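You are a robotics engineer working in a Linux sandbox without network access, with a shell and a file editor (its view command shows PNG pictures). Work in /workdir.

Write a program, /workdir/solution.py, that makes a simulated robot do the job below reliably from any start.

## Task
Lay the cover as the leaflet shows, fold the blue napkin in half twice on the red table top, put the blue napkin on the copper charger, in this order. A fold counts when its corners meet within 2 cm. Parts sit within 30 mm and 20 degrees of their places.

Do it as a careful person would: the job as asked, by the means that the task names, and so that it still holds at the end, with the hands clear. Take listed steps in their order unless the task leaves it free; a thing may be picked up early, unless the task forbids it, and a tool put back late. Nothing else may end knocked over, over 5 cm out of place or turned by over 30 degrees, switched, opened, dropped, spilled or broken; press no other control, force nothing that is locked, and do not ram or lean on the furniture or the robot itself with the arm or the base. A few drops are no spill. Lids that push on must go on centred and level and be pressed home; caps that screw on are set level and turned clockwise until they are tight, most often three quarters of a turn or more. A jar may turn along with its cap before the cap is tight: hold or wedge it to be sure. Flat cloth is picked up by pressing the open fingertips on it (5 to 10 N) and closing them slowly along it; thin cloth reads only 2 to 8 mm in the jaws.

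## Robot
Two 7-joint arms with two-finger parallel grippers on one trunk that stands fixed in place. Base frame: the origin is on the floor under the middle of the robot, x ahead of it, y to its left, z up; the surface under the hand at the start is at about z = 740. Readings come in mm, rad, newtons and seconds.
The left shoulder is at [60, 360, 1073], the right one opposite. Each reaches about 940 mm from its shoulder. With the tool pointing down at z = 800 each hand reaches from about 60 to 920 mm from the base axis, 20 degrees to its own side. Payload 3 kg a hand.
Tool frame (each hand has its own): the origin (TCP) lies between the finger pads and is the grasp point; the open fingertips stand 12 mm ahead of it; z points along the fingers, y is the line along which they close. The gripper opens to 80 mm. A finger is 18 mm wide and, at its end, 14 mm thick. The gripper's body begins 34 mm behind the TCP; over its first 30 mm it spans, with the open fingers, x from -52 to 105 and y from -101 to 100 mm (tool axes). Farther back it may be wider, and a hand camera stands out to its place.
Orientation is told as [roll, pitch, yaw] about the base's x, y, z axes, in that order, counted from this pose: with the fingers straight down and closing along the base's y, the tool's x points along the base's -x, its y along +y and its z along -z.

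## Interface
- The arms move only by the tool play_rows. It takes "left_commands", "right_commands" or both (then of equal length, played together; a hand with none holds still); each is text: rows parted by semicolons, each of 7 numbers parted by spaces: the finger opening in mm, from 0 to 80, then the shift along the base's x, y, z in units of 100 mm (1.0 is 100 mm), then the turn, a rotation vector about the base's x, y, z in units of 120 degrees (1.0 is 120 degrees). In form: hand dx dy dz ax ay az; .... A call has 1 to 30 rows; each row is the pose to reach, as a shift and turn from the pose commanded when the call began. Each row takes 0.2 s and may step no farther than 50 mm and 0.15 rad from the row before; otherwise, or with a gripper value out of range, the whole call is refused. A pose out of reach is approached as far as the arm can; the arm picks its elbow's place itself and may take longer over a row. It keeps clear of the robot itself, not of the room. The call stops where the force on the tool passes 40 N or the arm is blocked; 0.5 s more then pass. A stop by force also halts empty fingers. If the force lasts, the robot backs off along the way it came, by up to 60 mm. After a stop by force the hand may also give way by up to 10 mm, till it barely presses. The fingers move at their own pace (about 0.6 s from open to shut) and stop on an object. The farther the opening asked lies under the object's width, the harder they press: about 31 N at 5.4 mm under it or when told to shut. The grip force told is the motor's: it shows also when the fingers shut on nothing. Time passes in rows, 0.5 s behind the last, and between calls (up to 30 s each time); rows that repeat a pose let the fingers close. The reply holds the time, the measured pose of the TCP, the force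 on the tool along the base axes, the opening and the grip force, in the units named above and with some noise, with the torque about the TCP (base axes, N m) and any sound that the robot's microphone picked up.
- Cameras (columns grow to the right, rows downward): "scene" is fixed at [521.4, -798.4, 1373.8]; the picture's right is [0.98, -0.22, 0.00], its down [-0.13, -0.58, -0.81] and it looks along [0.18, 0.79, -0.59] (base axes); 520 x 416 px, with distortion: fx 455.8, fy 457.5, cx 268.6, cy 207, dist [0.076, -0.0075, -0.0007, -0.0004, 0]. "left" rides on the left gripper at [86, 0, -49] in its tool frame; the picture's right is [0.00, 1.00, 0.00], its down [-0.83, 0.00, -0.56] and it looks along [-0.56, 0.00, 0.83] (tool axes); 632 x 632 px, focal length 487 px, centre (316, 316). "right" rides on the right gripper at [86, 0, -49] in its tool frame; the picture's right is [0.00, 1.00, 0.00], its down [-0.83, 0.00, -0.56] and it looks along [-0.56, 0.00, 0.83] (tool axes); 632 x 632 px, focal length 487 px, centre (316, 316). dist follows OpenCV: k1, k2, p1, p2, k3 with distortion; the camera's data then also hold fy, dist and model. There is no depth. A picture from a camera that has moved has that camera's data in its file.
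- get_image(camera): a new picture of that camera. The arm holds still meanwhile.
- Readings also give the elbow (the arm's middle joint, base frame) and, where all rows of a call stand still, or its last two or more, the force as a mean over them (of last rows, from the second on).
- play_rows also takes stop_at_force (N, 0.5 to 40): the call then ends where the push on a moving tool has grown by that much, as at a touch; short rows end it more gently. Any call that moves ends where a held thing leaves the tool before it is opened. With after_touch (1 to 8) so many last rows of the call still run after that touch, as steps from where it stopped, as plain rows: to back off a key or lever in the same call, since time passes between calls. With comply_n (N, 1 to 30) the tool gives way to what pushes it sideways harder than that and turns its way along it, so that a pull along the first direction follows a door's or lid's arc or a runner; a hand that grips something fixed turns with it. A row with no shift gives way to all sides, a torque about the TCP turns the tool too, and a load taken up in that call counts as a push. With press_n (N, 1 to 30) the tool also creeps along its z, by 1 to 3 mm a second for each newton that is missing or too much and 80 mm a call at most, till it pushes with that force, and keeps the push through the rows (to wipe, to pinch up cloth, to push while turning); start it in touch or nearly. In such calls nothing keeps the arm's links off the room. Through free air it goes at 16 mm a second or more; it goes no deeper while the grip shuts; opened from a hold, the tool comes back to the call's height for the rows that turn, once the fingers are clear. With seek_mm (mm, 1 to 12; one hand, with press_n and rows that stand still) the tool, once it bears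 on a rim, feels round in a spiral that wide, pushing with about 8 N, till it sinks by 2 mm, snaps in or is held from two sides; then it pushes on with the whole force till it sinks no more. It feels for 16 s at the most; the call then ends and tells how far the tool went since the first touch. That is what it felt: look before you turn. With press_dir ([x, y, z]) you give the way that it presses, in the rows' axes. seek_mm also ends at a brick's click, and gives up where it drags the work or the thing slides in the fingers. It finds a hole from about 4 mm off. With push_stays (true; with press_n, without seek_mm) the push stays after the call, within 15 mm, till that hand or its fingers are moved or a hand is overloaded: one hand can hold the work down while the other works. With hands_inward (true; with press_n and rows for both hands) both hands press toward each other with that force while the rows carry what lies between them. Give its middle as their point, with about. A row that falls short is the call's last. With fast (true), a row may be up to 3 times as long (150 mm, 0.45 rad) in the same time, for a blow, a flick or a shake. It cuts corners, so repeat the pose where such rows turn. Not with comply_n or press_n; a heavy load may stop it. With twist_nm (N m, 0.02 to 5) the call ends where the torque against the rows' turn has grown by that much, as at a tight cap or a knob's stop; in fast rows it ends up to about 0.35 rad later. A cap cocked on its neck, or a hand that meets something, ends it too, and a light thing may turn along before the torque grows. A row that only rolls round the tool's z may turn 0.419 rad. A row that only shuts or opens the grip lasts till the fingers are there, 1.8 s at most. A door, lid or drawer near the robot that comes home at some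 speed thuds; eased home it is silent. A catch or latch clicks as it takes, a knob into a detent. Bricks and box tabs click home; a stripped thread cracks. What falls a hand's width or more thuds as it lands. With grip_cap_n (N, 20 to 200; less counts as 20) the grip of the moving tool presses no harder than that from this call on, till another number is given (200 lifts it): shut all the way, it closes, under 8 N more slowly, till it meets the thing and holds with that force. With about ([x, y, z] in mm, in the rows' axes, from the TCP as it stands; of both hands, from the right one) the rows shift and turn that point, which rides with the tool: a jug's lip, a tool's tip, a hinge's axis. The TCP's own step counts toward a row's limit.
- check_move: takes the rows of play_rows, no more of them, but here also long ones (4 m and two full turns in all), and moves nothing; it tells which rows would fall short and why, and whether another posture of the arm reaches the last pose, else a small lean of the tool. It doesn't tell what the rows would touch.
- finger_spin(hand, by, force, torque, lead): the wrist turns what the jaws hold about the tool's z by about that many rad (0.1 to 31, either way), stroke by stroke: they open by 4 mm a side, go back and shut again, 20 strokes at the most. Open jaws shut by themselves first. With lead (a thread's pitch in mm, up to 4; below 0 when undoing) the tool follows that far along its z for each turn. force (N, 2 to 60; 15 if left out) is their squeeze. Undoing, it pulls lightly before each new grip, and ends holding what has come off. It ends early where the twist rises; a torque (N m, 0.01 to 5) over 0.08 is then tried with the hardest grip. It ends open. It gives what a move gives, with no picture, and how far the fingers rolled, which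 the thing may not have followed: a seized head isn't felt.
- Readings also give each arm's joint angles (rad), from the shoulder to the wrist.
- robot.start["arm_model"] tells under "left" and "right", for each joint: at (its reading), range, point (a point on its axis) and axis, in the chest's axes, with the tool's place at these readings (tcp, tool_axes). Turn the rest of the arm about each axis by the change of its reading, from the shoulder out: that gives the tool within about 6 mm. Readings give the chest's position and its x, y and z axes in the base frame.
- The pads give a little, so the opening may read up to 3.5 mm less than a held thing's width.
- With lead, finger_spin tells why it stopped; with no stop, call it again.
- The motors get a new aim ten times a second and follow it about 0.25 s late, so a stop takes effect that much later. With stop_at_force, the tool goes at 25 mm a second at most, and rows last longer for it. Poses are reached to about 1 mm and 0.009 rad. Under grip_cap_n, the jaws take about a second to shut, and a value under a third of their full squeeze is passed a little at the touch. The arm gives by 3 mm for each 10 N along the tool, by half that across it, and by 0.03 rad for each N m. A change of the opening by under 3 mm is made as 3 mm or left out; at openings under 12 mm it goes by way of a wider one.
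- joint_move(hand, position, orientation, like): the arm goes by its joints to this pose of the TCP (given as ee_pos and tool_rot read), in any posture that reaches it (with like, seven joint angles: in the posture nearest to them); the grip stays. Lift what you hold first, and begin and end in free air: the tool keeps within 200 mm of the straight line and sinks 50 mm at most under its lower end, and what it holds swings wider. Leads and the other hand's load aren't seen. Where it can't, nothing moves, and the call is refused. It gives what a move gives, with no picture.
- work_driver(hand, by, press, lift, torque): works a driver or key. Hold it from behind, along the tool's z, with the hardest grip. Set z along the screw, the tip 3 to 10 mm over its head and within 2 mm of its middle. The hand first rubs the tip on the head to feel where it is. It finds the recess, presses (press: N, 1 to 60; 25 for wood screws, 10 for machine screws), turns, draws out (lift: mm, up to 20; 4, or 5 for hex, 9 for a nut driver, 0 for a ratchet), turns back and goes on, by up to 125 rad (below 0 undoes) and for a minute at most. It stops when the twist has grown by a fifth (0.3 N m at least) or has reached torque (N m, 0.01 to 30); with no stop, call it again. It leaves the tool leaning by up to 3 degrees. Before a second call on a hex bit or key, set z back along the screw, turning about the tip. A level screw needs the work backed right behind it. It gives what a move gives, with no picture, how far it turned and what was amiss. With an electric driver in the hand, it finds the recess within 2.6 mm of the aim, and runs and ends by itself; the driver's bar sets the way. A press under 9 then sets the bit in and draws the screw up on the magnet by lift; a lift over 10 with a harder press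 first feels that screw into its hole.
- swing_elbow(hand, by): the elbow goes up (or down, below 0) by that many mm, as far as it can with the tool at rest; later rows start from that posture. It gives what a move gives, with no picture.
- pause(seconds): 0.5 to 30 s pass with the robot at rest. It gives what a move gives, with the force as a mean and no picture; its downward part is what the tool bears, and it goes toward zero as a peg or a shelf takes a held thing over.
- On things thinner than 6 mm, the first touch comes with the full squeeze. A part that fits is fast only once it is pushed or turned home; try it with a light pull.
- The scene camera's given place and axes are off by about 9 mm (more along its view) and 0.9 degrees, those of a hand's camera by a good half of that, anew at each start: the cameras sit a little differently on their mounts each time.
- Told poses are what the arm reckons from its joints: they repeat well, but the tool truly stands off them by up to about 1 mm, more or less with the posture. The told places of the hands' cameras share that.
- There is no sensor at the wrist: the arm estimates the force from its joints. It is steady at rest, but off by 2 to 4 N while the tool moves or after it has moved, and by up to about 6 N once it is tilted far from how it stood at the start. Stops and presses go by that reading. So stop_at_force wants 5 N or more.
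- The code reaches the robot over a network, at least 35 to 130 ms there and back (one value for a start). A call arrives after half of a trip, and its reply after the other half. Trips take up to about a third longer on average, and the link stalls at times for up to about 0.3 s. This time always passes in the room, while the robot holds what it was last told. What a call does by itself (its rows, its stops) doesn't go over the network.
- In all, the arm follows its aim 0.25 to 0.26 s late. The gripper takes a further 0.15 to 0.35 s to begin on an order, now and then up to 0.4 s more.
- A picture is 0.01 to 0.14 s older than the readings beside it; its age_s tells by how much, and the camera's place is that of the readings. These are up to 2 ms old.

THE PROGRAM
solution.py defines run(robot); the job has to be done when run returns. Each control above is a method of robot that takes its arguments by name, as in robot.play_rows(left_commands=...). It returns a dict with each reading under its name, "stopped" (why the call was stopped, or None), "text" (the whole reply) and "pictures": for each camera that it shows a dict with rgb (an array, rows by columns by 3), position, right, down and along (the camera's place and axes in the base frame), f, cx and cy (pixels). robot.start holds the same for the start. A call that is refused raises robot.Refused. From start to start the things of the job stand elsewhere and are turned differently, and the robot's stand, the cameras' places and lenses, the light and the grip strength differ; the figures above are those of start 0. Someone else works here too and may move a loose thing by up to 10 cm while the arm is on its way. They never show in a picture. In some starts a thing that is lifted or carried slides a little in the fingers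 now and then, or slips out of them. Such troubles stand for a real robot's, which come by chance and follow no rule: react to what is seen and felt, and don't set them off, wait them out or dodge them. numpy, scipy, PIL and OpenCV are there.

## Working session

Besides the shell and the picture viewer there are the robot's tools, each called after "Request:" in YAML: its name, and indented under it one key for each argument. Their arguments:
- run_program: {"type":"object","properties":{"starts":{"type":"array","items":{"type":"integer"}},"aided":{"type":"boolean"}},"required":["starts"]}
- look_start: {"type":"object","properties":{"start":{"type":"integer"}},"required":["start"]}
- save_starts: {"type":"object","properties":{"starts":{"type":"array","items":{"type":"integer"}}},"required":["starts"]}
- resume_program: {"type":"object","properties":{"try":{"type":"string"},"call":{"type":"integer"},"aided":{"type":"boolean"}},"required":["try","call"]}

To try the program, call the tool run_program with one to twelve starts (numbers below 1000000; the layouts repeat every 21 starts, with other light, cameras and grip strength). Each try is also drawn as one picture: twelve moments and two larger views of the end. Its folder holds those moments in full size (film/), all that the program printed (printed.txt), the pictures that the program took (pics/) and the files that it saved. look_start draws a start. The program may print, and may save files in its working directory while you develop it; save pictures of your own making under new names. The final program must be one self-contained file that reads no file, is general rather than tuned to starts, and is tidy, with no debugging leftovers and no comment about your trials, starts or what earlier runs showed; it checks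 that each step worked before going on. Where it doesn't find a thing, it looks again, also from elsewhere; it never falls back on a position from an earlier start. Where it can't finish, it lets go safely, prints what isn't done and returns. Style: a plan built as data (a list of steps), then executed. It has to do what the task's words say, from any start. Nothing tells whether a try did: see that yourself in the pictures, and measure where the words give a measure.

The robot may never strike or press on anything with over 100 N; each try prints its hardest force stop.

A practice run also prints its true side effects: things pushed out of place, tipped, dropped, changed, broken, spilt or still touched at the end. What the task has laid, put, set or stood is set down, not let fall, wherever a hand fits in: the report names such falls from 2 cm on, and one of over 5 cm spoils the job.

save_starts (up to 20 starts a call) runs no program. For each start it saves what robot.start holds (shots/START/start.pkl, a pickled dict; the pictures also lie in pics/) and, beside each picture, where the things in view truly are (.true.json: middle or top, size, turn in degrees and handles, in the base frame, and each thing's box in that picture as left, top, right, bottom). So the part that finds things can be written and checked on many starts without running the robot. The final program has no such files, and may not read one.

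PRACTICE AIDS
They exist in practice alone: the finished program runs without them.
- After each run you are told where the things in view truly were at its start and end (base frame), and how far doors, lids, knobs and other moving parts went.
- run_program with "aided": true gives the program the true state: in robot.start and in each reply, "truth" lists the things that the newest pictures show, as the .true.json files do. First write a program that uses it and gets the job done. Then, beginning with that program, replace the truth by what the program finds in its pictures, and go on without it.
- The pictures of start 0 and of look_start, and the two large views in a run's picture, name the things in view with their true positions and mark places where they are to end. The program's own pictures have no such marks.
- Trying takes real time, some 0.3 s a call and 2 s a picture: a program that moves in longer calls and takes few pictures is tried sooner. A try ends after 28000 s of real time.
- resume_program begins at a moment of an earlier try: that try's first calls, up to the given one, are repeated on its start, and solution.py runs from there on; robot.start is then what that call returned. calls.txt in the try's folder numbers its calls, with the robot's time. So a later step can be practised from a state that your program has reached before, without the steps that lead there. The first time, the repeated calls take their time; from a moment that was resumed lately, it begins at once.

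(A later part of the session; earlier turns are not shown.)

```bash
cd /workdir; cat dev/p1_motion.py dev/p2_view.py
```

```text
import contextlib
import functools
import itertools
import math
from collections import Counter, namedtuple

import cv2
import numpy as np
from scipy import ndimage, optimize
from scipy.spatial.transform import Rotation

# ---------------------------------------------------------------- the robot

HANDS = ("left", "right")
OTHER = {"left": "right", "right": "left"}
SIDE = {"left": 1.0, "right": -1.0}
TABLE_Z = 740.0
TIP = 12.0                      # the fingertips stand this far ahead of the TCP
TOUCH_Z = TABLE_Z + TIP         # TCP height at which they meet the table
ARM_REACH = 712.0               # shoulder to wrist centre, a little short of stretched
WRIST_BACK, WRIST_SIDE = 207.0, 88.0
FINGERS_DOWN = np.diag([-1.0, 1.0, -1.0])
CAMERA_AT = np.array([86.0, 0.0, -49.0])
CAMERA_LEAN = 34.2
PLAIN_POSTURE = [0.0, -0.4, 0.0, 2.6, 0.0, 0.9, 0.0]


class Trouble(Exception):
    """A step went wrong in a way that another attempt may mend."""


def heading(deg):
    return np.array([math.cos(math.radians(deg)), math.sin(math.radians(deg))])


def bearing(v):
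    return math.degrees(math.atan2(v[1], v[0]))


def wrap(deg, period=360.0):
    return (deg + period / 2) % period - period / 2


def length(v):
    return float(np.linalg.norm(v))


def pose(xy, z, yaw=0.0, pitch=0.0, roll=0.0):
    """A tool pose: x, y, z in mm, then roll, pitch, yaw in degrees."""
    return np.array([xy[0], xy[1], z, roll, pitch, yaw], float)


def raised(p, dz):
    return p + [0, 0, dz, 0, 0, 0]


def at_height(p, z):
    return raised(p, z - p[2])


def turn_of(p):
    return Rotation.from_euler("xyz", p[3:], degrees=True)


def tool_axes(p):
    (sr, sp, sy), (cr, cp, cy) = np.sin(np.radians(p[3:])), np.cos(np.radians(p[3:]))
    turn = np.array([[cy * cp, cy * sp * sr - sy * cr, cy * sp * cr + sy * sr],
                     [sy * cp, sy * sp * sr + cy * cr, sy * sp * cr - cy * sr],
                     [-sp, cp * sr, cp * cr]])
    return turn @ FINGERS_DOWN


def shoulder(hand):
    return np.array([60.0, 360.0 * SIDE[hand], 1073.0])


def wrist_twist(hand, p):
    """The tool's yaw against the arm's own direction, counted the way the wrist turns farther."""
    twist = -SIDE[hand] * (p[5] - bearing(p[:2] - shoulder(hand)[:2]))
    return 45.0 + wrap(twist - 45.0)


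def unwound(hand, p):
    """The same pose, its yaw written so that blends stay inside the wrist's range."""
    q = p.copy()
    q[5] = bearing(p[:2] - shoulder(hand)[:2]) - SIDE[hand] * wrist_twist(hand, p)
    return q


def stretch(hand, p):
    """Distance from the shoulder to the wrist centre at this tool pose."""
    along = tool_axes(p)[:, 2]
    v = p[:3] - WRIST_BACK * along - shoulder(hand)
    axial = v @ along
    return math.hypot(axial, length(v - axial * along) - WRIST_SIDE)


def reachable(hand, p):
    return stretch(hand, p) <= ARM_REACH and -105.0 <= wrist_twist(hand, p) <= 198.0


def within_reach(hand, p):
    """The pose, moved toward the shoulder if it lies too far out."""
    p = p.copy()
    while stretch(hand, p) > ARM_REACH + 1.0:
        p[:2] += 2.0 * heading(bearing(shoulder(hand)[:2] - p[:2]))
    return p


def drawn_in(hand, poses, leg=40.0):
    """The path through these poses in short legs, bent toward the shoulder where it would leave the reach."""
    path = [poses[0]]
    for a, b in zip(poses, poses[1:]):
        legs = math.ceil(max(length((b - a)[:3]) / leg, np.abs(b - a)[3:].sum() / 7.5))
        path += [within_reach(hand, p) for p in np.linspace(a, b, legs + 1)[1:]]
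    return path


def viewpoint(target, distance, yaw, pitch):
    """The tool pose from which its camera looks at a point from that far."""
    p = pose((0, 0), 0, yaw, pitch)
    axes = tool_axes(p)
    lean = math.radians(CAMERA_LEAN)
    sight = axes @ [-math.sin(lean), 0.0, math.cos(lean)]
    p[:3] = np.asarray(target, float) - distance * sight - axes @ CAMERA_AT
    return p


class Arms:
    """Absolute tool paths on top of the robot's relative rows."""

    def __init__(self, robot):
        self.robot = robot
        self.reply = robot.start
        self.aim = {h: self.measured(h) for h in HANDS}
        self.opening = {h: min(80.0, self.width(h)) for h in HANDS}
        self.pressed = set()        # hands whose aim a press has shifted

    def measured(self, hand):
        angles = np.degrees(self.reply[hand + "_tool_rot"])
        return unwound(hand, np.concatenate([self.reply[hand + "_ee_pos"], angles]))

    def width(self, hand):
        return self.reply[hand + "_width"]

    def force(self, hand):
        return np.array(self.reply[hand + "_wrist_force"])

    def arrived(self, hand, p, within=2.0):
        here = self.measured(hand)
        turn = math.degrees((turn_of(here) * turn_of(p).inv()).magnitude())
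        return length(here[:3] - p[:3]) <= within and turn <= within / 2

    def play(self, paths, openings=None, **options):
        """Plays one pose a row for each hand, with one opening or one a row; returns why it stopped, if it did."""
        rows = max(len(path) for path in paths.values())
        openings = {hand: np.broadcast_to((openings or {}).get(hand, self.opening[hand]), rows) for hand in paths}
        for first in range(0, rows, 30):
            commands = {}
            for hand, path in paths.items():
                part = list(zip(openings[hand], list(path) + [path[-1]] * rows))[first:first + 30]
                commands[hand + "_commands"] = "; ".join(self.row(hand, *row) for row in part)
                self.opening[hand], self.aim[hand] = part[-1][0], part[-1][1].copy()
            self.reply = self.robot.play_rows(**commands, **options)
            stopped = self.reply["stopped"]
            if "out of reach" in self.reply["text"] or not ("press_n" in options or all(
                    self.arrived(hand, self.aim[hand], 9.0) for hand in paths)):
                stopped = stopped or "fell short"
            for hand in paths:
                if stopped or "press_n" in options or hand in self.pressed:
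                    self.aim[hand] = self.measured(hand)
            self.pressed = self.pressed | set(paths) if "press_n" in options else self.pressed - set(paths)
            if stopped:
                return stopped
        return None

    def can_play(self, paths):
        """Whether the arms, from their present postures, can follow these rows."""
        commands = {hand + "_commands": "; ".join(self.row(hand, self.opening[hand], p) for p in path[:30])
                    for hand, path in paths.items()}
        return "fall short" not in self.robot.check_move(**commands)["text"]

    def row(self, hand, opening, p):
        shift = (p[:3] - self.aim[hand][:3]) / 100.0
        turn = (turn_of(p) * turn_of(self.aim[hand]).inv()).as_rotvec() / math.radians(120.0)
        return " ".join("%.5f" % v for v in (opening, *shift, *turn))

    def paths(self, *goals, step=45.0):
        """Rows through a series of {hand: pose}, the hands keeping pace with each other."""
        here = {hand: self.aim[hand] for goal in goals for hand in goal}
        paths = {hand: [] for hand in here}
        for goal in goals:
            there = {h: unwound(h, goal[h]) if h in goal else here[h] for h in here}
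            rows = max(math.ceil(max(length((there[h] - here[h])[:3]) / step,
                                     np.abs(there[h] - here[h])[3:].sum() / 8.0, 1.0)) for h in here)
            for hand in here:
                paths[hand] += list(np.linspace(here[hand], there[hand], rows + 1)[1:])
            here = there
        return paths

    def move(self, hand, *poses, opening=None, step=45.0, **options):
        openings = None if opening is None else {hand: opening}
        return self.play(self.paths(*({hand: p} for p in poses), step=step), openings, **options)

    def grip(self, hand, opening, rows=1, **options):
        return self.play({hand: [self.aim[hand]] * rows}, {hand: opening}, **options)

    def wound_up(self, hand):
        return np.abs(self.reply[hand + "_joint angles"][:5:2]).max() > 0.6

    def swing_to(self, hand, p):
        """Goes to a pose by the joints, into a plain posture."""
        with contextlib.suppress(self.robot.Refused):
            self.reply = self.robot.joint_move(hand=hand, position=p[:3].tolist(), like=PLAIN_POSTURE,
                                               orientation=np.radians(wrap(p[3:])).tolist())
            self.aim[hand] = self.measured(hand)

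    def raise_elbow(self, hand):
        """Brings up an elbow that has swung out sideways, where it would run the shoulder into its stop."""
        if abs(self.reply[hand + "_joint angles"][2]) > 0.6:
            with contextlib.suppress(self.robot.Refused):
                self.reply = self.robot.swing_elbow(hand=hand, by=200)

    def picture(self, camera):
        return self.robot.get_image(camera=camera)["pictures"][camera]


# ---------------------------------------------------------------- pictures

CHARGER_RADIUS, CHARGER_RIM_Z, CHARGER_WELL_Z = 150.0, 754.5, 745.0
NO_MOUNT_ERROR = np.zeros(6)


class View:
    """A hand camera's picture, with the correction found for that camera's mount."""

    def __init__(self, picture, mount=NO_MOUNT_ERROR):
        self.told_at = np.array(picture["position"], float)
        told = np.array([picture["right"], picture["down"], picture["along"]], float).T
        self.told_axes = Rotation.from_matrix(told).as_matrix()
        self.f, self.centre = picture["f"], np.array([picture["cx"], picture["cy"]]) - 0.5
        self.rgb = cv2.GaussianBlur(picture["rgb"].astype(np.float32), (0, 0), 0.8)
        red, green, blue = np.moveaxis(self.rgb + 4.0, 2, 0)
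        self.green = np.log(green / red)        # the table is far below 0, white is 0
        self.blue = np.log(blue / green)        # gold is below 0, blue things above
        self.light = self.rgb.mean(axis=2)
        self.shape = self.light.shape
        self.remount(mount)

    def remount(self, mount):
        self.at = self.told_at + self.told_axes @ mount[:3]
        self.axes = self.told_axes @ Rotation.from_rotvec(mount[3:], degrees=True).as_matrix()
        return self

    def project(self, points):
        local = (np.asarray(points, float) - self.at) @ self.axes
        return self.centre + self.f * local[..., :2] / np.maximum(local[..., 2:], 1.0)

    def rays(self, pixels):
        flat = (np.asarray(pixels, float) - self.centre) / self.f
        return np.concatenate([flat, np.ones_like(flat[..., :1])], axis=-1) @ self.axes.T

    def ground(self, pixels, z):
        """Where these pixels' rays meet the level plane at that height."""
        rays = self.rays(pixels)
        return self.at[:2] + rays[..., :2] * (z - self.at[2]) / np.minimum(rays[..., 2:], -0.02)

    def clear(self, pixels, margin=4):
        """Whether pixels lie in the picture and off the two corners that the open fingers fill."""
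        height, width = self.shape
        u, v = pixels[..., 0], pixels[..., 1]
        inside = (u >= margin) & (u < width - margin) & (v >= margin) & (v < height - margin)
        return inside & ((v < 0.70 * height) | (np.abs(u - width / 2) < 0.23 * width))

    def sample(self, image, pixels):
        return ndimage.map_coordinates(image, [pixels[..., 1], pixels[..., 0]], order=1, mode="nearest")

    def off_table(self):
        return (self.green > -0.26) | (self.blue < -0.14) | (self.blue > 0.12)

    def copper(self):
        return (self.blue < -0.17) & (self.green > -0.55) & (self.green < 0.0)


def with_z(xy, z):
    xy = np.asarray(xy, float)
    return np.concatenate([xy, np.full_like(xy[..., :1], z)], axis=-1)


def circle(centre, radius, count=24):
    angles = np.linspace(0, 2 * math.pi, count, endpoint=False)
    return np.asarray(centre)[:2] + radius * np.stack([np.cos(angles), np.sin(angles)], axis=1)


def blobs(mask, least):
    """Outlines of a mask's connected parts of at least that many pixels, the largest first."""
    outlines, _ = cv2.findContours(mask.astype(np.uint8), cv2.RETR_EXTERNAL, cv2.CHAIN_APPROX_NONE)
    outlines = [o[:, 0] for o in outlines if cv2.contourArea(o) >= least]
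    return sorted(outlines, key=cv2.contourArea, reverse=True)


def morph(mask, operation, size):
    kernel = cv2.getStructuringElement(cv2.MORPH_ELLIPSE, (size, size))
    return cv2.morphologyEx(mask.astype(np.uint8), operation, kernel) > 0


def find_charger(view):
    """The charger's middle and pixels on its rim, or None."""
    for outline in blobs(morph(view.copper(), cv2.MORPH_OPEN, 5), 8000)[:2]:
        points = view.ground(outline[view.clear(outline)], CHARGER_RIM_Z)
        if len(points) < 200:
            continue
        inside = view.ground(outline.mean(axis=0), CHARGER_RIM_Z)
        fit = optimize.least_squares(lambda c: np.linalg.norm(points - c, axis=1) - CHARGER_RADIUS,
                                     inside, loss="cauchy", f_scale=4.0)
        rim = rim_pixels(view, fit.x)
        if len(rim) >= 50 and np.median(np.abs(fit.fun)) < 6.0:
            return fit.x, rim
    return None


def rim_pixels(view, centre):
    """Sub-pixel points where the copper gives way to the table, sought along radii."""
    radii = np.arange(CHARGER_RADIUS - 14, CHARGER_RADIUS + 18, 0.25)
    spokes = view.project(with_z(np.stack([circle(centre, r, 180) for r in radii], axis=1), CHARGER_RIM_Z))
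    spokes = spokes[view.clear(spokes).all(axis=1)]
    greens, found = view.rgb[..., 1], []
    metal = view.off_table() & (greens > np.median(greens[~view.off_table()]))      # the rim's shadow is darker
    for spoke, green, covered in zip(spokes, view.sample(greens, spokes), view.sample(metal.astype(float), spokes)):
        if covered[:8].min() < 0.5 or covered[-24:].max() > 0.5:
            continue
        last = np.flatnonzero(covered > 0.5)[-1]
        near = np.arange(max(last - 12, 1), last + 12)
        found.append(spoke[near[np.argmax(green[near - 1] - green[near + 1])]])
    return np.array(found).reshape(-1, 2)


def fit_mount(sightings, centre):
    """The mount error that makes several views of the rim agree; also the rim's middle and misfit."""
    prior = np.array([5.0, 5.0, 5.0, 0.5, 0.5, 0.5])

    def misfit(x):
        errors = [np.linalg.norm(view.remount(x[:6]).ground(rim, CHARGER_RIM_Z) - x[6:], axis=1) - CHARGER_RADIUS
                  for view, rim in sightings]
        return np.concatenate(errors + [2.0 * x[:6] / prior])

    fit = optimize.least_squares(misfit, np.concatenate([NO_MOUNT_ERROR, centre]), loss="soft_l1", f_scale=1.0)
    return fit.x[:6], fit.x[6:], float(np.median(np.abs(fit.fun[:-6])))


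class Chart:
    """A view redrawn from straight above on a level plane, a pixel to the mm: rows x, columns y."""

    def __init__(self, view, z, low=None, high=None):
        if low is None:
            height, width = view.shape
            seen = view.ground([[0, 0], [width, 0], [0, height], [width, height]], z)
            low = np.maximum(seen.min(axis=0), (330, -800))
            high = np.minimum(seen.max(axis=0), (1060, 800))
        self.view, self.z, self.origin = view, z, np.floor(low)
        size = np.maximum(np.ceil(high) - self.origin, 80).astype(int)
        self.points = self.origin + np.moveaxis(np.indices(size), 0, 2)
        self.pixels = view.project(with_z(self.points, z)).astype(np.float32)
        steep = np.linalg.norm(self.points - view.at[:2], axis=2) < 1.9 * (view.at[2] - z)
        self.seen = view.clear(self.pixels) & steep

    def draw(self, image):
        return cv2.remap(image.astype(np.float32), self.pixels, None, cv2.INTER_LINEAR,
                         borderMode=cv2.BORDER_REPLICATE)

    def mask(self, mask):
        return (self.draw(mask) > 0.5) & self.seen

    def place(self, outline):
        """Base coordinates of an outline's (column, row) points."""
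        return self.origin + np.asarray(outline, float)[..., ::-1]

    def value(self, image, xy):
        where = np.moveaxis(np.asarray(xy, float) - self.origin, -1, 0)
        return ndimage.map_coordinates(np.asarray(image, np.float32), where, order=1, mode="constant")
```

```bash
cd /workdir; cat dev/p3_parts.py
```

```text
# ---------------------------------------------------------------- the parts of the cover

Spot = namedtuple("Spot", "xy yaw")
Part = namedtuple("Part", "height width grip_z symmetry outline")
# A mark is a colour that a part shows (weight above 0) or lacks (below 0) at points of its own frame.
Mark = namedtuple("Mark", "colour points weight")
Pattern = namedtuple("Pattern", "z marks least")

HANDLE = [(-90, 3), (-83, 6.5), (-68, 7), (-40, 5.5), (0, 3.5), (14, 3.2)]
FORK_PROFILE = np.array(HANDLE + [(23, 5), (35, 10.5), (48, 11), (90, 10)])
SPOON_PROFILE = np.array(HANDLE + [(31, 3.5), (36, 11), (46, 17), (60, 19.5), (74, 17), (84, 11), (89, 3)])
GLASS_TOP, GLASS_FOOT = (22.0, 808.0), (17.0, 740.0)       # radius, height


def both_sides(profile):
    return np.vstack([profile, profile[::-1] * [1, -1]])


def square(half):
    return half * np.array([[1.0, 1], [-1, 1], [-1, -1], [1, -1]])


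PARTS = {
    "fork": Part(14, 7, 753.5, 360, both_sides(FORK_PROFILE)),
    "spoon": Part(15, 9, 753.5, 360, both_sides(SPOON_PROFILE)),
    "glass": Part(68, 42, 786.0, 0, circle((0, 0), 23, 16)),
    "favour box": Part(42, 45, 764.0, 90, square(23)),
    "tea light": Part(30, 48, 758.0, 0, circle((0, 0), 24, 16)),
}


def cutlery_pattern(profile, bowl):
    """Gold just inside the outline and none just outside it. Where a bowl has its flanks, only a spoon is gold."""
    stations = np.arange(-87, 88, 3.0)
    half = np.interp(stations, *profile.T)
    inner = both_sides(np.column_stack([stations, np.maximum(half - 3.0, 0.0)]))
    outer = np.vstack([np.column_stack([stations, half + 5.0]), list(itertools.product((-94, 94), (0.5, 2, 3, 4, 6)))])
    flanks = both_sides(np.array(list(itertools.product(range(52, 70, 2), (12.5, 15.5) if bowl else (15.5, 18)))))
    marks = [Mark("gold", inner, 0.62), Mark("gold", flanks, 0.38)] if bowl else \
            [Mark("gold", inner, 1.0), Mark("gold", np.vstack([flanks, -flanks]), -0.8)]
    return Pattern(TABLE_Z + 7, [*marks, Mark("gold", both_sides(outer), -0.8)], 0.76)


def patterns():
    grid = np.moveaxis(np.mgrid[-30:31:2, -30:31:2], 0, 2).reshape(-1, 2).astype(float)
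    radius, lid, arms = np.hypot(*grid.T), np.abs(grid).max(axis=1) <= 20, np.abs(grid).min(axis=1)
    return {
        "fork": cutlery_pattern(FORK_PROFILE, bowl=False),
        "spoon": cutlery_pattern(SPOON_PROFILE, bowl=True),
        "glass": Pattern(804.0, [Mark("cobalt", grid[radius <= 17], 1.0)], 0.82),
        "favour box": Pattern(780.0, [Mark("bluish", grid[lid & (arms <= 2) & (radius > 9)], 0.6),
                                      Mark("pale", grid[lid & (arms >= 6)], 0.4)], 0.78),
        "tea light": Pattern(769.5, [Mark("white", grid[radius <= 20], 1.0),
                                     Mark("white", grid[(radius >= 25.5) & (radius <= 29)], -1.0)], 0.78),
    }


PATTERNS = patterns()
LOOKALIKES = {"fork": "spoon", "spoon": "fork"}


def colour(view, name):
    """How surely each pixel shows that colour, from 0 to 1."""
    def above(values, level, softness=0.04):
        return np.clip(0.5 + (values - level) / (2 * softness), 0, 1)

    def surroundings(values):
        reach = min(round(45 * view.f / (view.at[2] - TABLE_Z)), 100)
        return cv2.medianBlur(np.clip(160 + 200 * values, 0, 255).astype(np.uint8), 2 * reach + 1) / 200 - 0.8

    def gold():
        round_green, round_blue = surroundings(green), surroundings(blue)
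        on_copper = above(blue - round_blue, 0.06) * above(green - round_green, 0.02, 0.02)
        on_table = np.maximum(above(green, -0.24) * above(-blue, 0.0, 0.02) * bright, above(-blue, 0.21))
        return np.where(round_blue < -0.17, on_copper, on_table)

    green, blue = view.green, view.blue
    bright = above(view.light, 1.15 * np.median(view.light[~view.off_table()]), 8.0)
    return {
        "gold": gold,
        "pale": lambda: above(green, -0.32) * above(-blue, -0.02) * bright,
        "white": lambda: above(green, -0.15) * above(blue, -0.22, 0.02) * above(-blue, -0.07) * bright,
        "bluish": lambda: above(green, -0.12) * above(blue, 0.05),
        "cobalt": lambda: above(green, -0.12) * np.maximum(above(blue, 0.28), above(blue, 0.15) * (1 - bright)),
    }[name]()


def placed(points, spot):
    """Points of a part's own frame, where they lie on the table."""
    return spot.xy + np.asarray(points) @ np.array([heading(spot.yaw), heading(spot.yaw + 90)])


def match_pattern(view, name):
    """The spot where the view shows most of a part's pattern, and how much of it."""
    marks, symmetry, chart = PATTERNS[name].marks, PARTS[name].symmetry, Chart(view, PATTERNS[name].z)
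    layers = {c: chart.draw(colour(view, c)) * chart.seen for c in {mark.colour for mark in marks}}
    smooth = {c: cv2.GaussianBlur(layer, (0, 0), 1.4) for c, layer in layers.items()}
    reach = int(max(np.linalg.norm(mark.points, axis=1).max() for mark in marks) / 2) + 2
    best = (-math.inf, None)
    for yaw in np.arange(0, max(symmetry, 1), 10 if symmetry < 360 else 5):
        kernels = {c: np.zeros((2 * reach + 1,) * 2, np.float32) for c in layers}
        for mark in marks:
            cells = np.rint(placed(mark.points / 2, Spot(reach, yaw))).astype(int)
            np.add.at(kernels[mark.colour], tuple(cells.T), mark.weight / len(cells))
        score = sum(cv2.filter2D(smooth[c][::2, ::2], -1, kernels[c], borderType=cv2.BORDER_CONSTANT) for c in layers)
        cell = np.unravel_index(score.argmax(), score.shape)
        if score[cell] > best[0]:
            best = (score[cell], np.array([*(chart.origin + 2 * np.array(cell)), yaw]))

    def share(x, images):
        return sum(m.weight * chart.value(images[m.colour], placed(m.points, Spot(x[:2], x[2]))).mean() for m in marks)

    simplex = best[1] + np.vstack([np.zeros(3), 2.0 * np.eye(3)])
    x = optimize.minimize(lambda x: -share(x, smooth), best[1], method="Nelder-Mead",
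                          options={"initial_simplex": simplex, "xatol": 0.1, "fatol": 1e-3}).x
    spot = Spot(x[:2], wrap(x[2], symmetry) if symmetry else 0.0)
    in_view = chart.value(chart.seen, placed(np.vstack([mark.points for mark in marks]), spot)).mean() > 0.93
    return spot, share(x, layers) * in_view


def fit_glass(view, near):
    """The middle of an upright glass whose outline fits the blue patch near that point, or None."""
    chart = Chart(view, GLASS_TOP[1], near - 110, near + 110)
    body = morph(chart.mask((view.green > -0.27) & (view.blue > -0.07)), cv2.MORPH_OPEN, 5)
    outlines = [o for o in blobs(body, 800) if cv2.pointPolygonTest(o, (110, 110), False) > 0]
    if not outlines:
        return None
    points = chart.place(outlines[0])
    radii, heights = np.linspace(GLASS_TOP, GLASS_FOOT, 15).T
    shrink = (view.at[2] - GLASS_TOP[1]) / (view.at[2] - heights)

    def outside(centre):
        middles = view.at[:2] + (centre - view.at[:2]) * shrink[:, None]
        return (np.linalg.norm(points[:, None] - middles, axis=2) - radii * shrink).min(axis=1)

    away = heading(bearing(near - view.at[:2]))
    fits = [optimize.least_squares(outside, near + d * away, loss="cauchy", f_scale=1.5) for d in (0, 15, 30)]
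    fit = min(fits, key=lambda f: f.cost)
    return Spot(fit.x, 0.0) if (np.abs(fit.fun) < 3).sum() > 80 else None


def find_part(view, name):
    """Where the view shows a part, whole and the right way up, or None."""
    spot, share = match_pattern(view, name)
    if share < PATTERNS[name].least:
        return None
    if name in LOOKALIKES and share < 0.9:
        other, other_share = match_pattern(view, LOOKALIKES[name])
        if other_share > share and length(other.xy - spot.xy) < 12:
            return None
    if name == "glass":
        spot = fit_glass(view, spot.xy)
    if spot is None:
        return None
    outline = with_z(placed(PARTS[name].outline, spot), PATTERNS[name].z)
    return spot if view.clear(view.project(outline)).all() else None


def still_there(view, name, spot):
    """Whether a close view, which may show only some of a part, shows it at that spot."""
    points = np.linspace((-80, 0), (80, 0), 33) if PARTS[name].symmetry == 360 else circle((0, 0), 13, 12)
    sideways = np.linspace(-9, 9, 7)[:, None, None] * [0, 1]
    pixels = view.project(with_z(placed(points + sideways, spot), PATTERNS[name].z))
    seen = view.clear(pixels).all(axis=0)
    covered = view.sample(view.off_table().astype(float), pixels).max(axis=0) > 0.5
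    return seen.sum() < len(points) / 4 or covered[seen].mean() > 0.85


def cloth_mask(view):
    return (view.green > -0.06) & (view.green + view.blue > 0.08) & (view.blue > 0.0) & (view.blue < 0.33)
```

```bash
cd /workdir; cat dev/p4_table.py dev/p5_cell.py
```

```text
# ---------------------------------------------------------------- room on the table

MAP_LOW, MAP_HIGH, CELL = np.array([250.0, -900.0]), np.array([1300.0, 900.0]), 2.5
LEAFLET_HEIGHT, LEAFLET_LEAN = 275.0, 25.0
Grasp = namedtuple("Grasp", "cost pose opening")
Transfer = namedtuple("Transfer", "cost hand pick place goal")
Pull = namedtuple("Pull", "cost hand start end")
AWKWARD = 70.0      # the cost of a grasp that is better avoided


def dense(outline):
    return np.vstack([np.linspace(a, b, 1 + int(length(b - a) / 8), endpoint=False)
                      for a, b in zip(outline, np.roll(outline, -1, axis=0))])


@functools.lru_cache(maxsize=None)
def gripper_points(opening):
    """Points on the undersides of the fingers and of the hand, in the tool's frame."""
    def slab(xs, ys, z):
        return [(x, y, z) for x in xs for y in ys]

    fingers = []
    for z, thick in ((TIP, 14), (-4, 16), (-20, 23)):
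        for side in (-1, 1):
            fingers += slab((-9, 0, 9), side * (opening / 2 + np.linspace(0, thick, 3)), z)
    body = slab(np.linspace(-32, 32, 5), np.linspace(-101, 101, 13), -34)
    body += slab((-52,), np.linspace(-40, 40, 5), -38)
    body += slab(np.linspace(45, 105, 5), (-20, 0, 20), -34) + slab((105,), (-20, 0, 20), -70)
    body += slab((-52, 35), np.linspace(-101, 101, 7), -100)
    for z in (-160, -260):
        body += [(x, y, z) for x, y in circle((0, 0), 60, 12)]
    return np.array(fingers, float), np.array(body, float)


def cells_of(xy):
    cells = np.rint((np.asarray(xy)[..., :2] - MAP_LOW) / CELL).astype(int)
    return np.clip(cells, 0, ((MAP_HIGH - MAP_LOW) / CELL).astype(int) - 1)


def grown(mask, margin):
    return morph(mask, cv2.MORPH_DILATE, 2 * round(margin / CELL) + 1)


class Table:
    """What the pictures have shown of the table: bare top, leaflet, napkin, charger and parts."""

    def __init__(self):
        size = ((MAP_HIGH - MAP_LOW) / CELL).astype(int)
        self.points = MAP_LOW + CELL * np.moveaxis(np.indices(size), 0, 2)
        self.seen, self.bare, self.cloth = (np.zeros(size, bool) for _ in range(3))
        self.charger = None
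        self.spots = {}
        self.ahead = 0.0
        self.edge = None

    def note(self, view):
        pixels = view.project(with_z(self.points, TABLE_Z)).astype(np.float32)
        near = np.linalg.norm(self.points - view.at[:2], axis=2) < 1.6 * (view.at[2] - TABLE_Z)
        seen = view.clear(pixels) & near

        def drawn(mask):
            return cv2.remap(mask.astype(np.uint8), pixels, None, cv2.INTER_NEAREST) > 0

        bare = morph(drawn(~view.off_table()) & seen, cv2.MORPH_OPEN, 3)
        self.cloth |= morph(drawn(cloth_mask(view)) & seen & ~self.bare, cv2.MORPH_OPEN, 9)
        self.cloth &= ~bare
        self.bare |= bare
        self.seen |= seen

    def note_cloth(self, outline):
        self.cloth = self.footprint(self.base(outline))

    def find_edge(self, views):
        """The near edge of the top, from cameras that stand over the top and so see none of its side."""
        points = [np.zeros((0, 2))]
        for view in views:
            chart = Chart(view, TABLE_Z)
            bare = morph(chart.mask(~view.off_table()), cv2.MORPH_OPEN, 7)
            first, columns = bare.argmax(axis=0), np.arange(bare.shape[1])
            points.append(chart.points[first, columns][(first >= 8) & chart.seen[first - 8, columns]])
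        ahead, left = (np.vstack(points) - self.charger - (1.5, 0.0)).T
        if (ahead < 0).sum() < 200:
            return False
        fit = optimize.least_squares(lambda e: ahead - e[0] - e[1] * left, [np.median(ahead[ahead < 0]), 0.0],
                                     loss="cauchy", f_scale=1.5)
        self.edge, self.ahead = fit.x[0], -math.degrees(math.atan(fit.x[1]))
        return (np.abs(fit.fun) < 3).sum() > 200

    def move_charger(self, xy):
        self.edge, self.charger = self.edge and -self.local(xy)[0], xy

    def from_charger(self, ahead, left):
        return placed([ahead, left], Spot(self.charger, self.ahead))

    def base(self, points):
        """Base coordinates of points given as mm in from the near edge and mm left of the charger's middle."""
        return placed(np.asarray(points) + (self.edge, 0.0), Spot(self.charger, self.ahead))

    def local(self, xy):
        return placed(np.asarray(xy) - self.charger, Spot(0.0, -self.ahead)) - (self.edge, 0.0)

    def on_top(self, xy, inset):
        """Whether points lie that far inside the part of the top that was seen."""
        top = np.zeros(self.bare.shape, np.uint8)
        cv2.fillConvexPoly(top, cv2.convexHull(cv2.findNonZero(morph(self.bare, cv2.MORPH_OPEN, 9).view(np.uint8))), 1)
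        return CELL * ndimage.distance_transform_edt(top)[tuple(np.moveaxis(cells_of(xy), -1, 0))] >= inset

    def footprint(self, outline):
        mask = np.zeros(self.bare.shape, np.uint8)
        cv2.fillPoly(mask, [cells_of(outline)[:, ::-1].astype(np.int32)], 1)
        return mask > 0

    def fixtures(self, margin, cloth_height):
        """Heights above the top of the leaflet, the charger and the napkin."""
        behind = self.points[..., 0] > self.charger[0] + CHARGER_RADIUS + 40
        unknown = ~self.bare & behind
        for name, spot in self.spots.items():
            unknown &= ~grown(self.footprint(placed(PARTS[name].outline, spot)), 5)
        leaflet = grown(morph(unknown, cv2.MORPH_OPEN, 25), margin + 2)
        depth = CELL * np.cumsum(leaflet, axis=0)
        heights = np.minimum(depth / math.tan(math.radians(LEAFLET_LEAN)), LEAFLET_HEIGHT)
        return np.maximum.reduce([heights, self.charger_height(self.points, margin),
                                  cloth_height * grown(self.cloth, margin)])

    def charger_height(self, xy, margin=0.0):
        return np.interp(np.linalg.norm(xy - self.charger, axis=-1),
                         [100 - margin, 112 - margin, 135 - margin, CHARGER_RADIUS + margin], [5, 10, 15, 15], right=0)

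    def with_parts(self, heights, spots, margin):
        for name, spot in spots.items():
            heights = np.maximum(heights, PARTS[name].height * grown(
                self.footprint(placed(PARTS[name].outline, spot)), margin))
        return heights

    def heights(self, margin, without=(), cloth_height=60.0):
        others = {n: s for n, s in self.spots.items() if n not in without}
        return self.with_parts(self.fixtures(margin, cloth_height), others, margin)


def headroom(heights, points):
    """How far the lowest of these points stays above what stands under it."""
    return float((points[:, 2] - TABLE_Z - heights[tuple(cells_of(points).T)]).min())


def carried(points, p):
    return p[:3] + points @ tool_axes(p).T


def hand_fits(heights, p, opening):
    fingers, body = gripper_points(opening)
    return headroom(heights, carried(fingers, p)) > -1.0 and headroom(heights, carried(body, p)) > 2.5


def hand_points(opening):
    return np.vstack(gripper_points(opening))


def path_headroom(heights, points, poses):
    """The least headroom of points of the tool along a path through these poses."""
    steps = [np.linspace(a, b, 2 + int(max(length((b - a)[:3]) / 12, np.abs(b - a)[3:].max() / 5)))
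             for a, b in zip(poses, poses[1:])]
    return min(headroom(heights, carried(points, p)) for p in np.vstack([poses[0], *steps]))


class Planner:
    """Chooses how a part gets from where it is to its place."""

    MARGINS = ((12.0, 0.0), (7.0, 12.0), (3.0, 40.0))       # mm kept from other things, and its cost
    PITCHES = (0, -10, 10, -15, -20, 20, -25, -30, 30, 38, 45)

    def __init__(self, table):
        self.table = table
        self.fixtures = [table.fixtures(margin, cloth_height=35.0) for margin, _ in self.MARGINS]

    def maps(self, spots, name):
        others = {n: s for n, s in spots.items() if n != name}
        return [self.table.with_parts(fixed, others, margin) for fixed, (margin, _) in zip(self.fixtures, self.MARGINS)]

    def holds(self, name, picking):
        """Ways to hold a part: (seat, turn of the hand on it, roll, cost). The seat tells how it sits in the
        fingers: their pitch, their place along it, how far they stay back from its middle, and its turn."""
        symmetry = PARTS[name].symmetry
        for pitch in self.PITCHES:
            if symmetry == 0:
                yield from (((pitch, 0, back, 0), turn, 0, abs(pitch) + 4 * back)
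                            for turn in range(0, 360, 15) for back in ((0, 10) if pitch > 30 else (0,)))
                continue
            skews = (0, -15, 15, -28, 28) if picking else (0,)
            rolls = (0, -7, 7, -13, 13, -18, 18)[:1 if not picking else 3 if symmetry == 360 else 7]
            for along, back in ((0, 0), (-18, 0), (12, 0)) if symmetry == 360 else ((0, 0), (0, 16)):
                for turn in range(0, 360, 180 if symmetry == 360 else 90):
                    seat = (pitch, along, back, turn % symmetry)
                    cost = abs(pitch) + abs(along) + 4 * back
                    yield from ((seat, turn + skew, roll, cost + 2.5 * abs(roll) + 2 * abs(skew))
                                for skew in skews for roll in rolls)

    def grasps(self, name, spot, hand, maps, picking):
        """The cheapest feasible grasp for each way the part can sit in the fingers."""
        part, best, support = PARTS[name], {}, self.table.charger_height(spot.xy)
        if length(spot.xy - shoulder(hand)[:2]) > 910:
            return best
        rooms = [i for i, heights in enumerate(maps)
                 if picking or headroom(heights, with_z(placed(dense(part.outline), spot), TABLE_Z)) >= 0]
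        for seat, turn, roll, cost in sorted(self.holds(name, picking), key=lambda hold: hold[3]) if rooms else ():
            if seat in best and best[seat].cost < cost:
                continue
            p = unwound(hand, pose(placed([seat[1], 0], spot), part.grip_z + support, spot.yaw + turn, seat[0], roll))
            p[:3] -= seat[2] * tool_axes(p)[:, 2]
            if not reachable(hand, raised(p, 3.0)):
                continue
            cost += 0.6 * max(0.0, stretch(hand, p) - 685) + 0.06 * abs(wrist_twist(hand, p) - 20)
            skew = abs(wrap(turn, 90)) if part.symmetry else 0
            span = part.width + (45 if part.symmetry == 90 else 18) * math.sin(math.radians(skew))
            for room in rooms:
                for slack, dear in ((26, 0), (14, 8)) if picking and not roll else ((14, 0),):
                    opening = min(80.0, span + slack)
                    fingers = carried(gripper_points(opening)[0], p)
                    floor = self.table.charger_height(fingers[:, :2], self.MARGINS[room][0]) if support else 0.0
                    q = raised(p, max(0.0, (TABLE_Z + floor + 1.2 - fingers[:, 2]).max()))
                    total = cost + dear + self.MARGINS[room][1]
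                    if (seat not in best or total < best[seat].cost) and hand_fits(maps[room], q, opening):
                        best[seat] = Grasp(total, q, opening)
        return best

    def picks(self, name, spots):
        maps = self.maps(spots, name)
        return {hand: self.grasps(name, spots[name], hand, maps, True) for hand in HANDS}

    def direct(self, name, picks, goal, maps):
        """The cheapest single pick and place, or None."""
        options = []
        for hand in HANDS:
            places = self.grasps(name, goal, hand, maps, False) if picks[hand] else {}
            options += [Transfer(picks[hand][s].cost + places[s].cost + 40, hand, picks[hand][s], places[s], goal)
                        for s in places if s in picks[hand]]
        return min(options, key=lambda t: t.cost, default=None)

    def free_spots(self, name, maps, start, goal):
        """Roomy spots on the top, those least out of the way first."""
        grid = self.table.points[::8, ::8].reshape(-1, 2)
        grid = grid[self.table.on_top(grid, 55) & (grid[:, 0] < 880)]
        yaws = {0: (0,), 90: (start.yaw, goal.yaw), 360: goal.yaw + np.arange(-90, 61, 30)}
        spots = [Spot(xy, yaw) for xy in grid for yaw in yaws[PARTS[name].symmetry]
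                 if length(xy - start.xy) > 40 and length(xy - goal.xy) > 60]
        outline = dense(PARTS[name].outline)
        spots = [s for s in spots if headroom(maps[0], with_z(placed(outline, s), TABLE_Z)) >= 0]
        inside = self.table.on_top(np.array([placed(outline, s) for s in spots]), 30).all(axis=1)
        return sorted((s for s, ok in zip(spots, inside) if ok),
                      key=lambda s: length(s.xy - start.xy) + length(s.xy - goal.xy) + abs(s.xy[0] - 650))

    def by_way_of(self, name, spots, picks, goal, candidates, enough):
        """Pairs of transfers through the first few candidate spots that serve, the cheapest first."""
        maps, pairs = self.maps(spots, name), []
        for spot in candidates[:80]:
            first = self.direct(name, picks, spot, maps)
            second = first and self.direct(name, self.picks(name, {**spots, name: spot}), goal, maps)
            if second:
                pairs.append([first, second])
            if len(pairs) == enough:
                break
        return sorted(pairs, key=total_cost)

    def route(self, name, goal, spots):
        """One transfer, or two by way of a spot that both grasps can serve; None if there is no way."""
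        maps, picks = self.maps(spots, name), self.picks(name, spots)
        givers = [hand for hand in HANDS if picks[hand]]
        takers = [hand for hand in HANDS if self.grasps(name, goal, hand, maps, False)]
        awkward = cheapest(picks) > (AWKWARD if length(spots[name].xy - goal.xy) > 60 else 1000.0)
        pull = takers and awkward and PARTS[name].symmetry == 360 and self.pull(name, spots, maps)
        if pull or not givers or not takers:
            return pull or None
        single = self.direct(name, picks, goal, maps)
        options = [[single]] if single else []
        if single is None or single.cost > 120:
            between = [s for s in self.free_spots(name, maps, spots[name], goal)
                       if all(min(length(s.xy - shoulder(h)[:2]) for h in hands) < 785 for hands in (givers, takers))]
            options += self.by_way_of(name, spots, picks, goal, between, 6)
        return min(options, key=total_cost, default=None)

    def pull(self, name, spots, maps):
        """Cutlery that is hard to grasp where it lies is drawn nearer under the shut fingertips."""
        spot, outline = spots[name], dense(PARTS[name].outline)
        hand = min(HANDS, key=lambda h: length(spot.xy - shoulder(h)[:2]))
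        inward = bearing(shoulder(hand)[:2] - spot.xy)
        for distance, swing in itertools.product((75, 60, 45, 100, 30), (0, -25, 25, -50, 50)):
            way = distance * heading(inward + swing)
            line = [Spot(spot.xy + share * way, spot.yaw) for share in np.linspace(0.3, 1, 5)]
            if any(headroom(maps[2], with_z(placed(outline, s), TABLE_Z)) < 0 for s in line):
                continue
            for along, pitch, skew in itertools.product((-10, -40, 45, -65), (20, 30, 38), (0, -20, 20)):
                start = unwound(hand, pose(placed([along, 0], spot) - 3 * heading(inward), 0, inward + skew, pitch))
                start[:3] += (0, 0, TABLE_Z + 4) - tool_axes(start) @ (-9.0, 0.0, TIP)
                end = start + [*way, 0, 0, 0, 0]
                if all(reachable(hand, p) and hand_fits(maps[2], p, 0.0) for p in np.linspace(start, end, 5)):
                    cost = cheapest(self.picks(name, {**spots, name: line[-1]}))
                    if cost < cheapest(self.picks(name, spots)) - 25:
                        return [Pull(200.0, hand, start, end)]
                    break
        return None

    def next_move(self, name, goals, later):
        """(part, transfer) that brings this part nearer its place. Other parts go aside first where they
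        are in its way, those already laid last of all, and so do later ones that it would shut in."""
        spots = self.table.spots
        later = [n for n in later if n in spots]
        legs = self.route(name, goals[name], spots)
        if legs:
            for other in later:
                if not any(self.picks(other, {**spots, name: goals[name]}).values()):
                    transfer = self.set_aside(other, goals)
                    if transfer:
                        return other, transfer
            return name, legs[0]
        laid = [n for n in spots if n != name and n not in later]
        for away in [*zip(later), *itertools.combinations(later, 2), *zip(laid), *itertools.combinations(laid, 2)]:
            if self.route(name, goals[name], {n: s for n, s in spots.items() if n not in away}):
                for other in away:
                    transfer = self.set_aside(other, goals)
                    if transfer:
                        return other, transfer
        raise Trouble("no way to bring the %s to its place" % name)

    def set_aside(self, name, goals):
        """A transfer to a spot clear of the other parts and of their places, or None."""
        spots = self.table.spots
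        maps, picks = self.maps(spots, name), self.picks(name, spots)
        givers = [hand for hand in HANDS if picks[hand]]
        gap = 135 if PARTS[name].height > 45 else 60
        wanted = np.vstack([placed(dense(PARTS[n].outline), s)
                            for n, s in [*goals.items(), *spots.items()] if n != name])
        clear = [s for s in (self.free_spots(name, maps, spots[name], goals[name]) if givers else ())
                 if np.linalg.norm(wanted - s.xy, axis=1).min() > gap
                 and min(length(s.xy - shoulder(hand)[:2]) for hand in givers) < 790]
        transfers = (self.direct(name, picks, spot, maps) for spot in clear[:80])
        return min(itertools.islice(filter(None, transfers), 6), key=lambda t: t.cost, default=None)


def cheapest(picks):
    return min((grasp.cost for grasps in picks.values() for grasp in grasps.values()), default=math.inf)


def total_cost(transfers):
    return sum(transfer.cost for transfer in transfers)


# ---------------------------------------------------------------- looking and getting about

TRAVEL_Z = 880.0
REST = {hand: pose((430, 430 * SIDE[hand]), 1050) for hand in HANDS}
# Views of the charger: distance, yaw against the arm's direction, offset of the point looked at.
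RIM_VIEWS = ((380, 35, 0), (470, 0, 0), (200, 0, 130), (380, -30, 0), (340, -70, 0), (220, -60, 130))
# Views along the table's edge: the hand, and how far left of the charger it stands.
EDGE_VIEWS = (("right", -130), ("left", 560))
# Points to look at, ahead of and left of the charger.
OVERVIEW = ((110, 500), (110, 260), (130, 20), (130, -220))
SEARCH = [(ahead, left) for ahead in (220, 60, -100) for left in range(-360, 760, 180)]


class Workplace:
    """The arms, their cameras and what they have shown of the table."""

    def __init__(self, robot):
        self.arms, self.table = Arms(robot), Table()
        self.mounts = {hand: NO_MOUNT_ERROR for hand in HANDS}

    def view(self, hand):
        return View(self.arms.picture(hand), self.mounts[hand])

    def go(self, hand, *poses, **options):
        stopped = self.arms.move(hand, *poses, **options)
        if stopped:
            raise Trouble("the %s hand did not get there (%s)" % (hand, stopped))

    def way_to(self, hand, p):
        """Poses that take the empty hand to p over everything on the table."""
        here, p = self.arms.aim[hand], unwound(hand, p)
        ends = [at_height(q, max(q[2], TRAVEL_Z)) for q in (here, p)]
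        if self.table.edge is not None:
            heights, points = self.table.heights(8.0), hand_points(80.0)
            if path_headroom(heights, points, drawn_in(hand, ends)) < 10:
                inside = [q - [max(0.0, q[0] - self.table.charger[0] - 30), 0, -40, 0, 0, 0] for q in ends]
                ends = [ends[0], *inside, ends[1]]
        return drawn_in(hand, [here, *ends, p])[1:] or [p]

    def travel(self, hand, p, opening=80.0):
        """Takes the empty hand to p, by way of its rest if the arm finds no other."""
        self.rest(OTHER[hand])
        if self.arms.move(hand, *self.way_to(hand, p), opening=opening):
            self.rest(hand)
            self.go(hand, *self.way_to(hand, p), opening=opening)

    def rest(self, *hands):
        for hand in hands:
            stuck = not self.arms.arrived(hand, REST[hand], 10.0) and self.arms.move(hand, *self.way_to(hand, REST[hand]))
            if (stuck or self.arms.wound_up(hand)) and self.arms.aim[hand][2] > TRAVEL_Z - 5:
                self.arms.swing_to(hand, REST[hand])
            if not self.arms.arrived(hand, REST[hand], 10.0):
                raise Trouble("the %s hand did not get to its rest" % hand)

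    def withdraw(self):
        """Both hands go to rest: first the one that is farther out, unless the other hems it in."""
        order = sorted(HANDS, key=lambda hand: -self.arms.aim[hand][0])
        with contextlib.suppress(Trouble):
            self.rest(*order)
        self.rest(*order[::-1])

    def vantage(self, hand, target, distance, yaw, pitches):
        """A safe pose within reach from which the hand's camera looks at the target, or None."""
        heights = None if self.table.edge is None else self.table.heights(15.0)
        for pitch in pitches:
            p = unwound(hand, viewpoint(target, distance, yaw, pitch))
            room = math.inf if heights is None else headroom(heights, carried(hand_points(80.0), p))
            apart = SIDE[hand] * p[1] > -130 or length(p[:2] - REST[OTHER[hand]][:2]) > 330
            if stretch(hand, p) < ARM_REACH - 8 and reachable(hand, p) and apart and room > 20 and p[2] > TABLE_Z + 90:
                return p
        return None

    def look_at(self, xy, distance, hand=None, swing=0.0, pitches=(15, 0, -12, -22)):
        """A view of that point of the table, if possible by the hand named, or else by the nearer one."""
        for h in sorted(HANDS, key=lambda h: (h != hand, length(xy - shoulder(h)[:2]))):
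            yaw = swing + 0.6 * bearing(xy - shoulder(h)[:2])
            p = self.vantage(h, with_z(xy, TABLE_Z), distance, yaw, pitches)
            if p is not None:
                self.travel(h, p)
                return self.view(h)
        return None

    def take_stock(self, view):
        """Enters all that a view shows; returns the names of the parts found in it."""
        self.table.note(view)
        charger, found = find_charger(view), set()
        if charger and length(charger[0] - self.table.charger) > 10:
            self.table.move_charger(charger[0])
        for name in PARTS:
            spot = find_part(view, name)
            if spot is not None:
                self.table.spots[name] = spot
                found.add(name)
            elif name in self.table.spots and not still_there(view, name, self.table.spots[name]):
                del self.table.spots[name]
        return found

    def find_charger(self):
        searches = [lambda h=h: self.view(h) for h in HANDS[::-1]]
        searches += [lambda y=y: self.look_at(np.array([650.0, y]), 480) for y in (-150, 150, -400, 400)]
        for search in searches:
            view = search()
            found = view and find_charger(view)
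            if found:
                return found[0]
        raise Trouble("the charger is not to be seen")

    def review(self):
        """Looks at the charger and what stands round it; returns the names of the parts found."""
        view = self.look_at(self.table.from_charger(70, 0), 500, pitches=(15, 22, 0, -12))
        return self.take_stock(view) if view else set()

    def calibrate(self, hand, centre):
        """Finds how this hand's camera sits on its mount; returns the charger's middle and the views."""
        outward, views = bearing(centre - shoulder(hand)[:2]), []
        for distance, swing, offset in RIM_VIEWS:
            yaw = outward + SIDE[hand] * swing
            p = self.vantage(hand, with_z(centre - offset * heading(yaw), CHARGER_RIM_Z), distance, yaw,
                             (15, 0, -12, -22) if distance > 400 else (0, -12, -22))
            if p is not None:
                self.travel(hand, p)
                views.append(self.view(hand))
                found = None if offset else find_charger(views[-1])
                centre = found[0] if found else centre
        for _ in range(2):
            sightings = [(view, rim_pixels(view, centre)) for view in views]
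            sightings = [(view, rim) for view, rim in sightings if len(rim) >= 25]
            if len(sightings) < 3:
                raise Trouble("too few views of the charger's rim")
            mount, centre, misfit = fit_mount(sightings, centre)
            views = [view.remount(mount) for view in views]
        if misfit > 1.5:
            raise Trouble("the views of the charger's rim disagree")
        self.mounts[hand] = mount
        return centre, views

    def find_edge(self):
        views = []
        for hand, left in EDGE_VIEWS:
            self.travel(hand, pose(self.table.charger + (-130, left), 980, -90 * SIDE[hand]))
            views.append(self.view(hand))
            self.table.note(views[-1])
        if not self.table.find_edge(views):
            raise Trouble("the table's edge is not to be seen")

    def survey(self):
        centre, centres = self.find_charger(), []
        for hand in HANDS[::-1]:
            centre, views = self.calibrate(hand, centre)
            centres.append(centre)
            for view in views:
                self.table.note(view)
        self.table.charger = np.mean(centres, axis=0)
        for point in OVERVIEW:
            view = self.look_at(self.table.from_charger(*point), 480)
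            if view:
                self.take_stock(view)
        self.find_edge()
        for name in PARTS:
            if name not in self.table.spots:
                self.search(name, self.hint())

    def search(self, name, near):
        """Looks the table over for a part, beginning near that point."""
        points = sorted((self.table.from_charger(*point) for point in SEARCH), key=lambda xy: length(xy - near))
        for xy in [near] + points:
            view = self.look_at(xy, 380)
            if view and name in self.take_stock(view):
                return
        raise Trouble("the %s is not to be seen" % name)

    def hint(self):
        """The middle of a small patch of the top that is neither bare nor accounted for."""
        table = self.table
        odd = table.seen & ~table.bare & (table.heights(10.0) <= 0) & table.on_top(table.points, 20)
        labels, count = ndimage.label(morph(odd, cv2.MORPH_OPEN, 5))
        if count == 0:
            return table.charger
        return table.points[labels == np.argmax(np.bincount(labels.ravel())[1:]) + 1].mean(axis=0)
```

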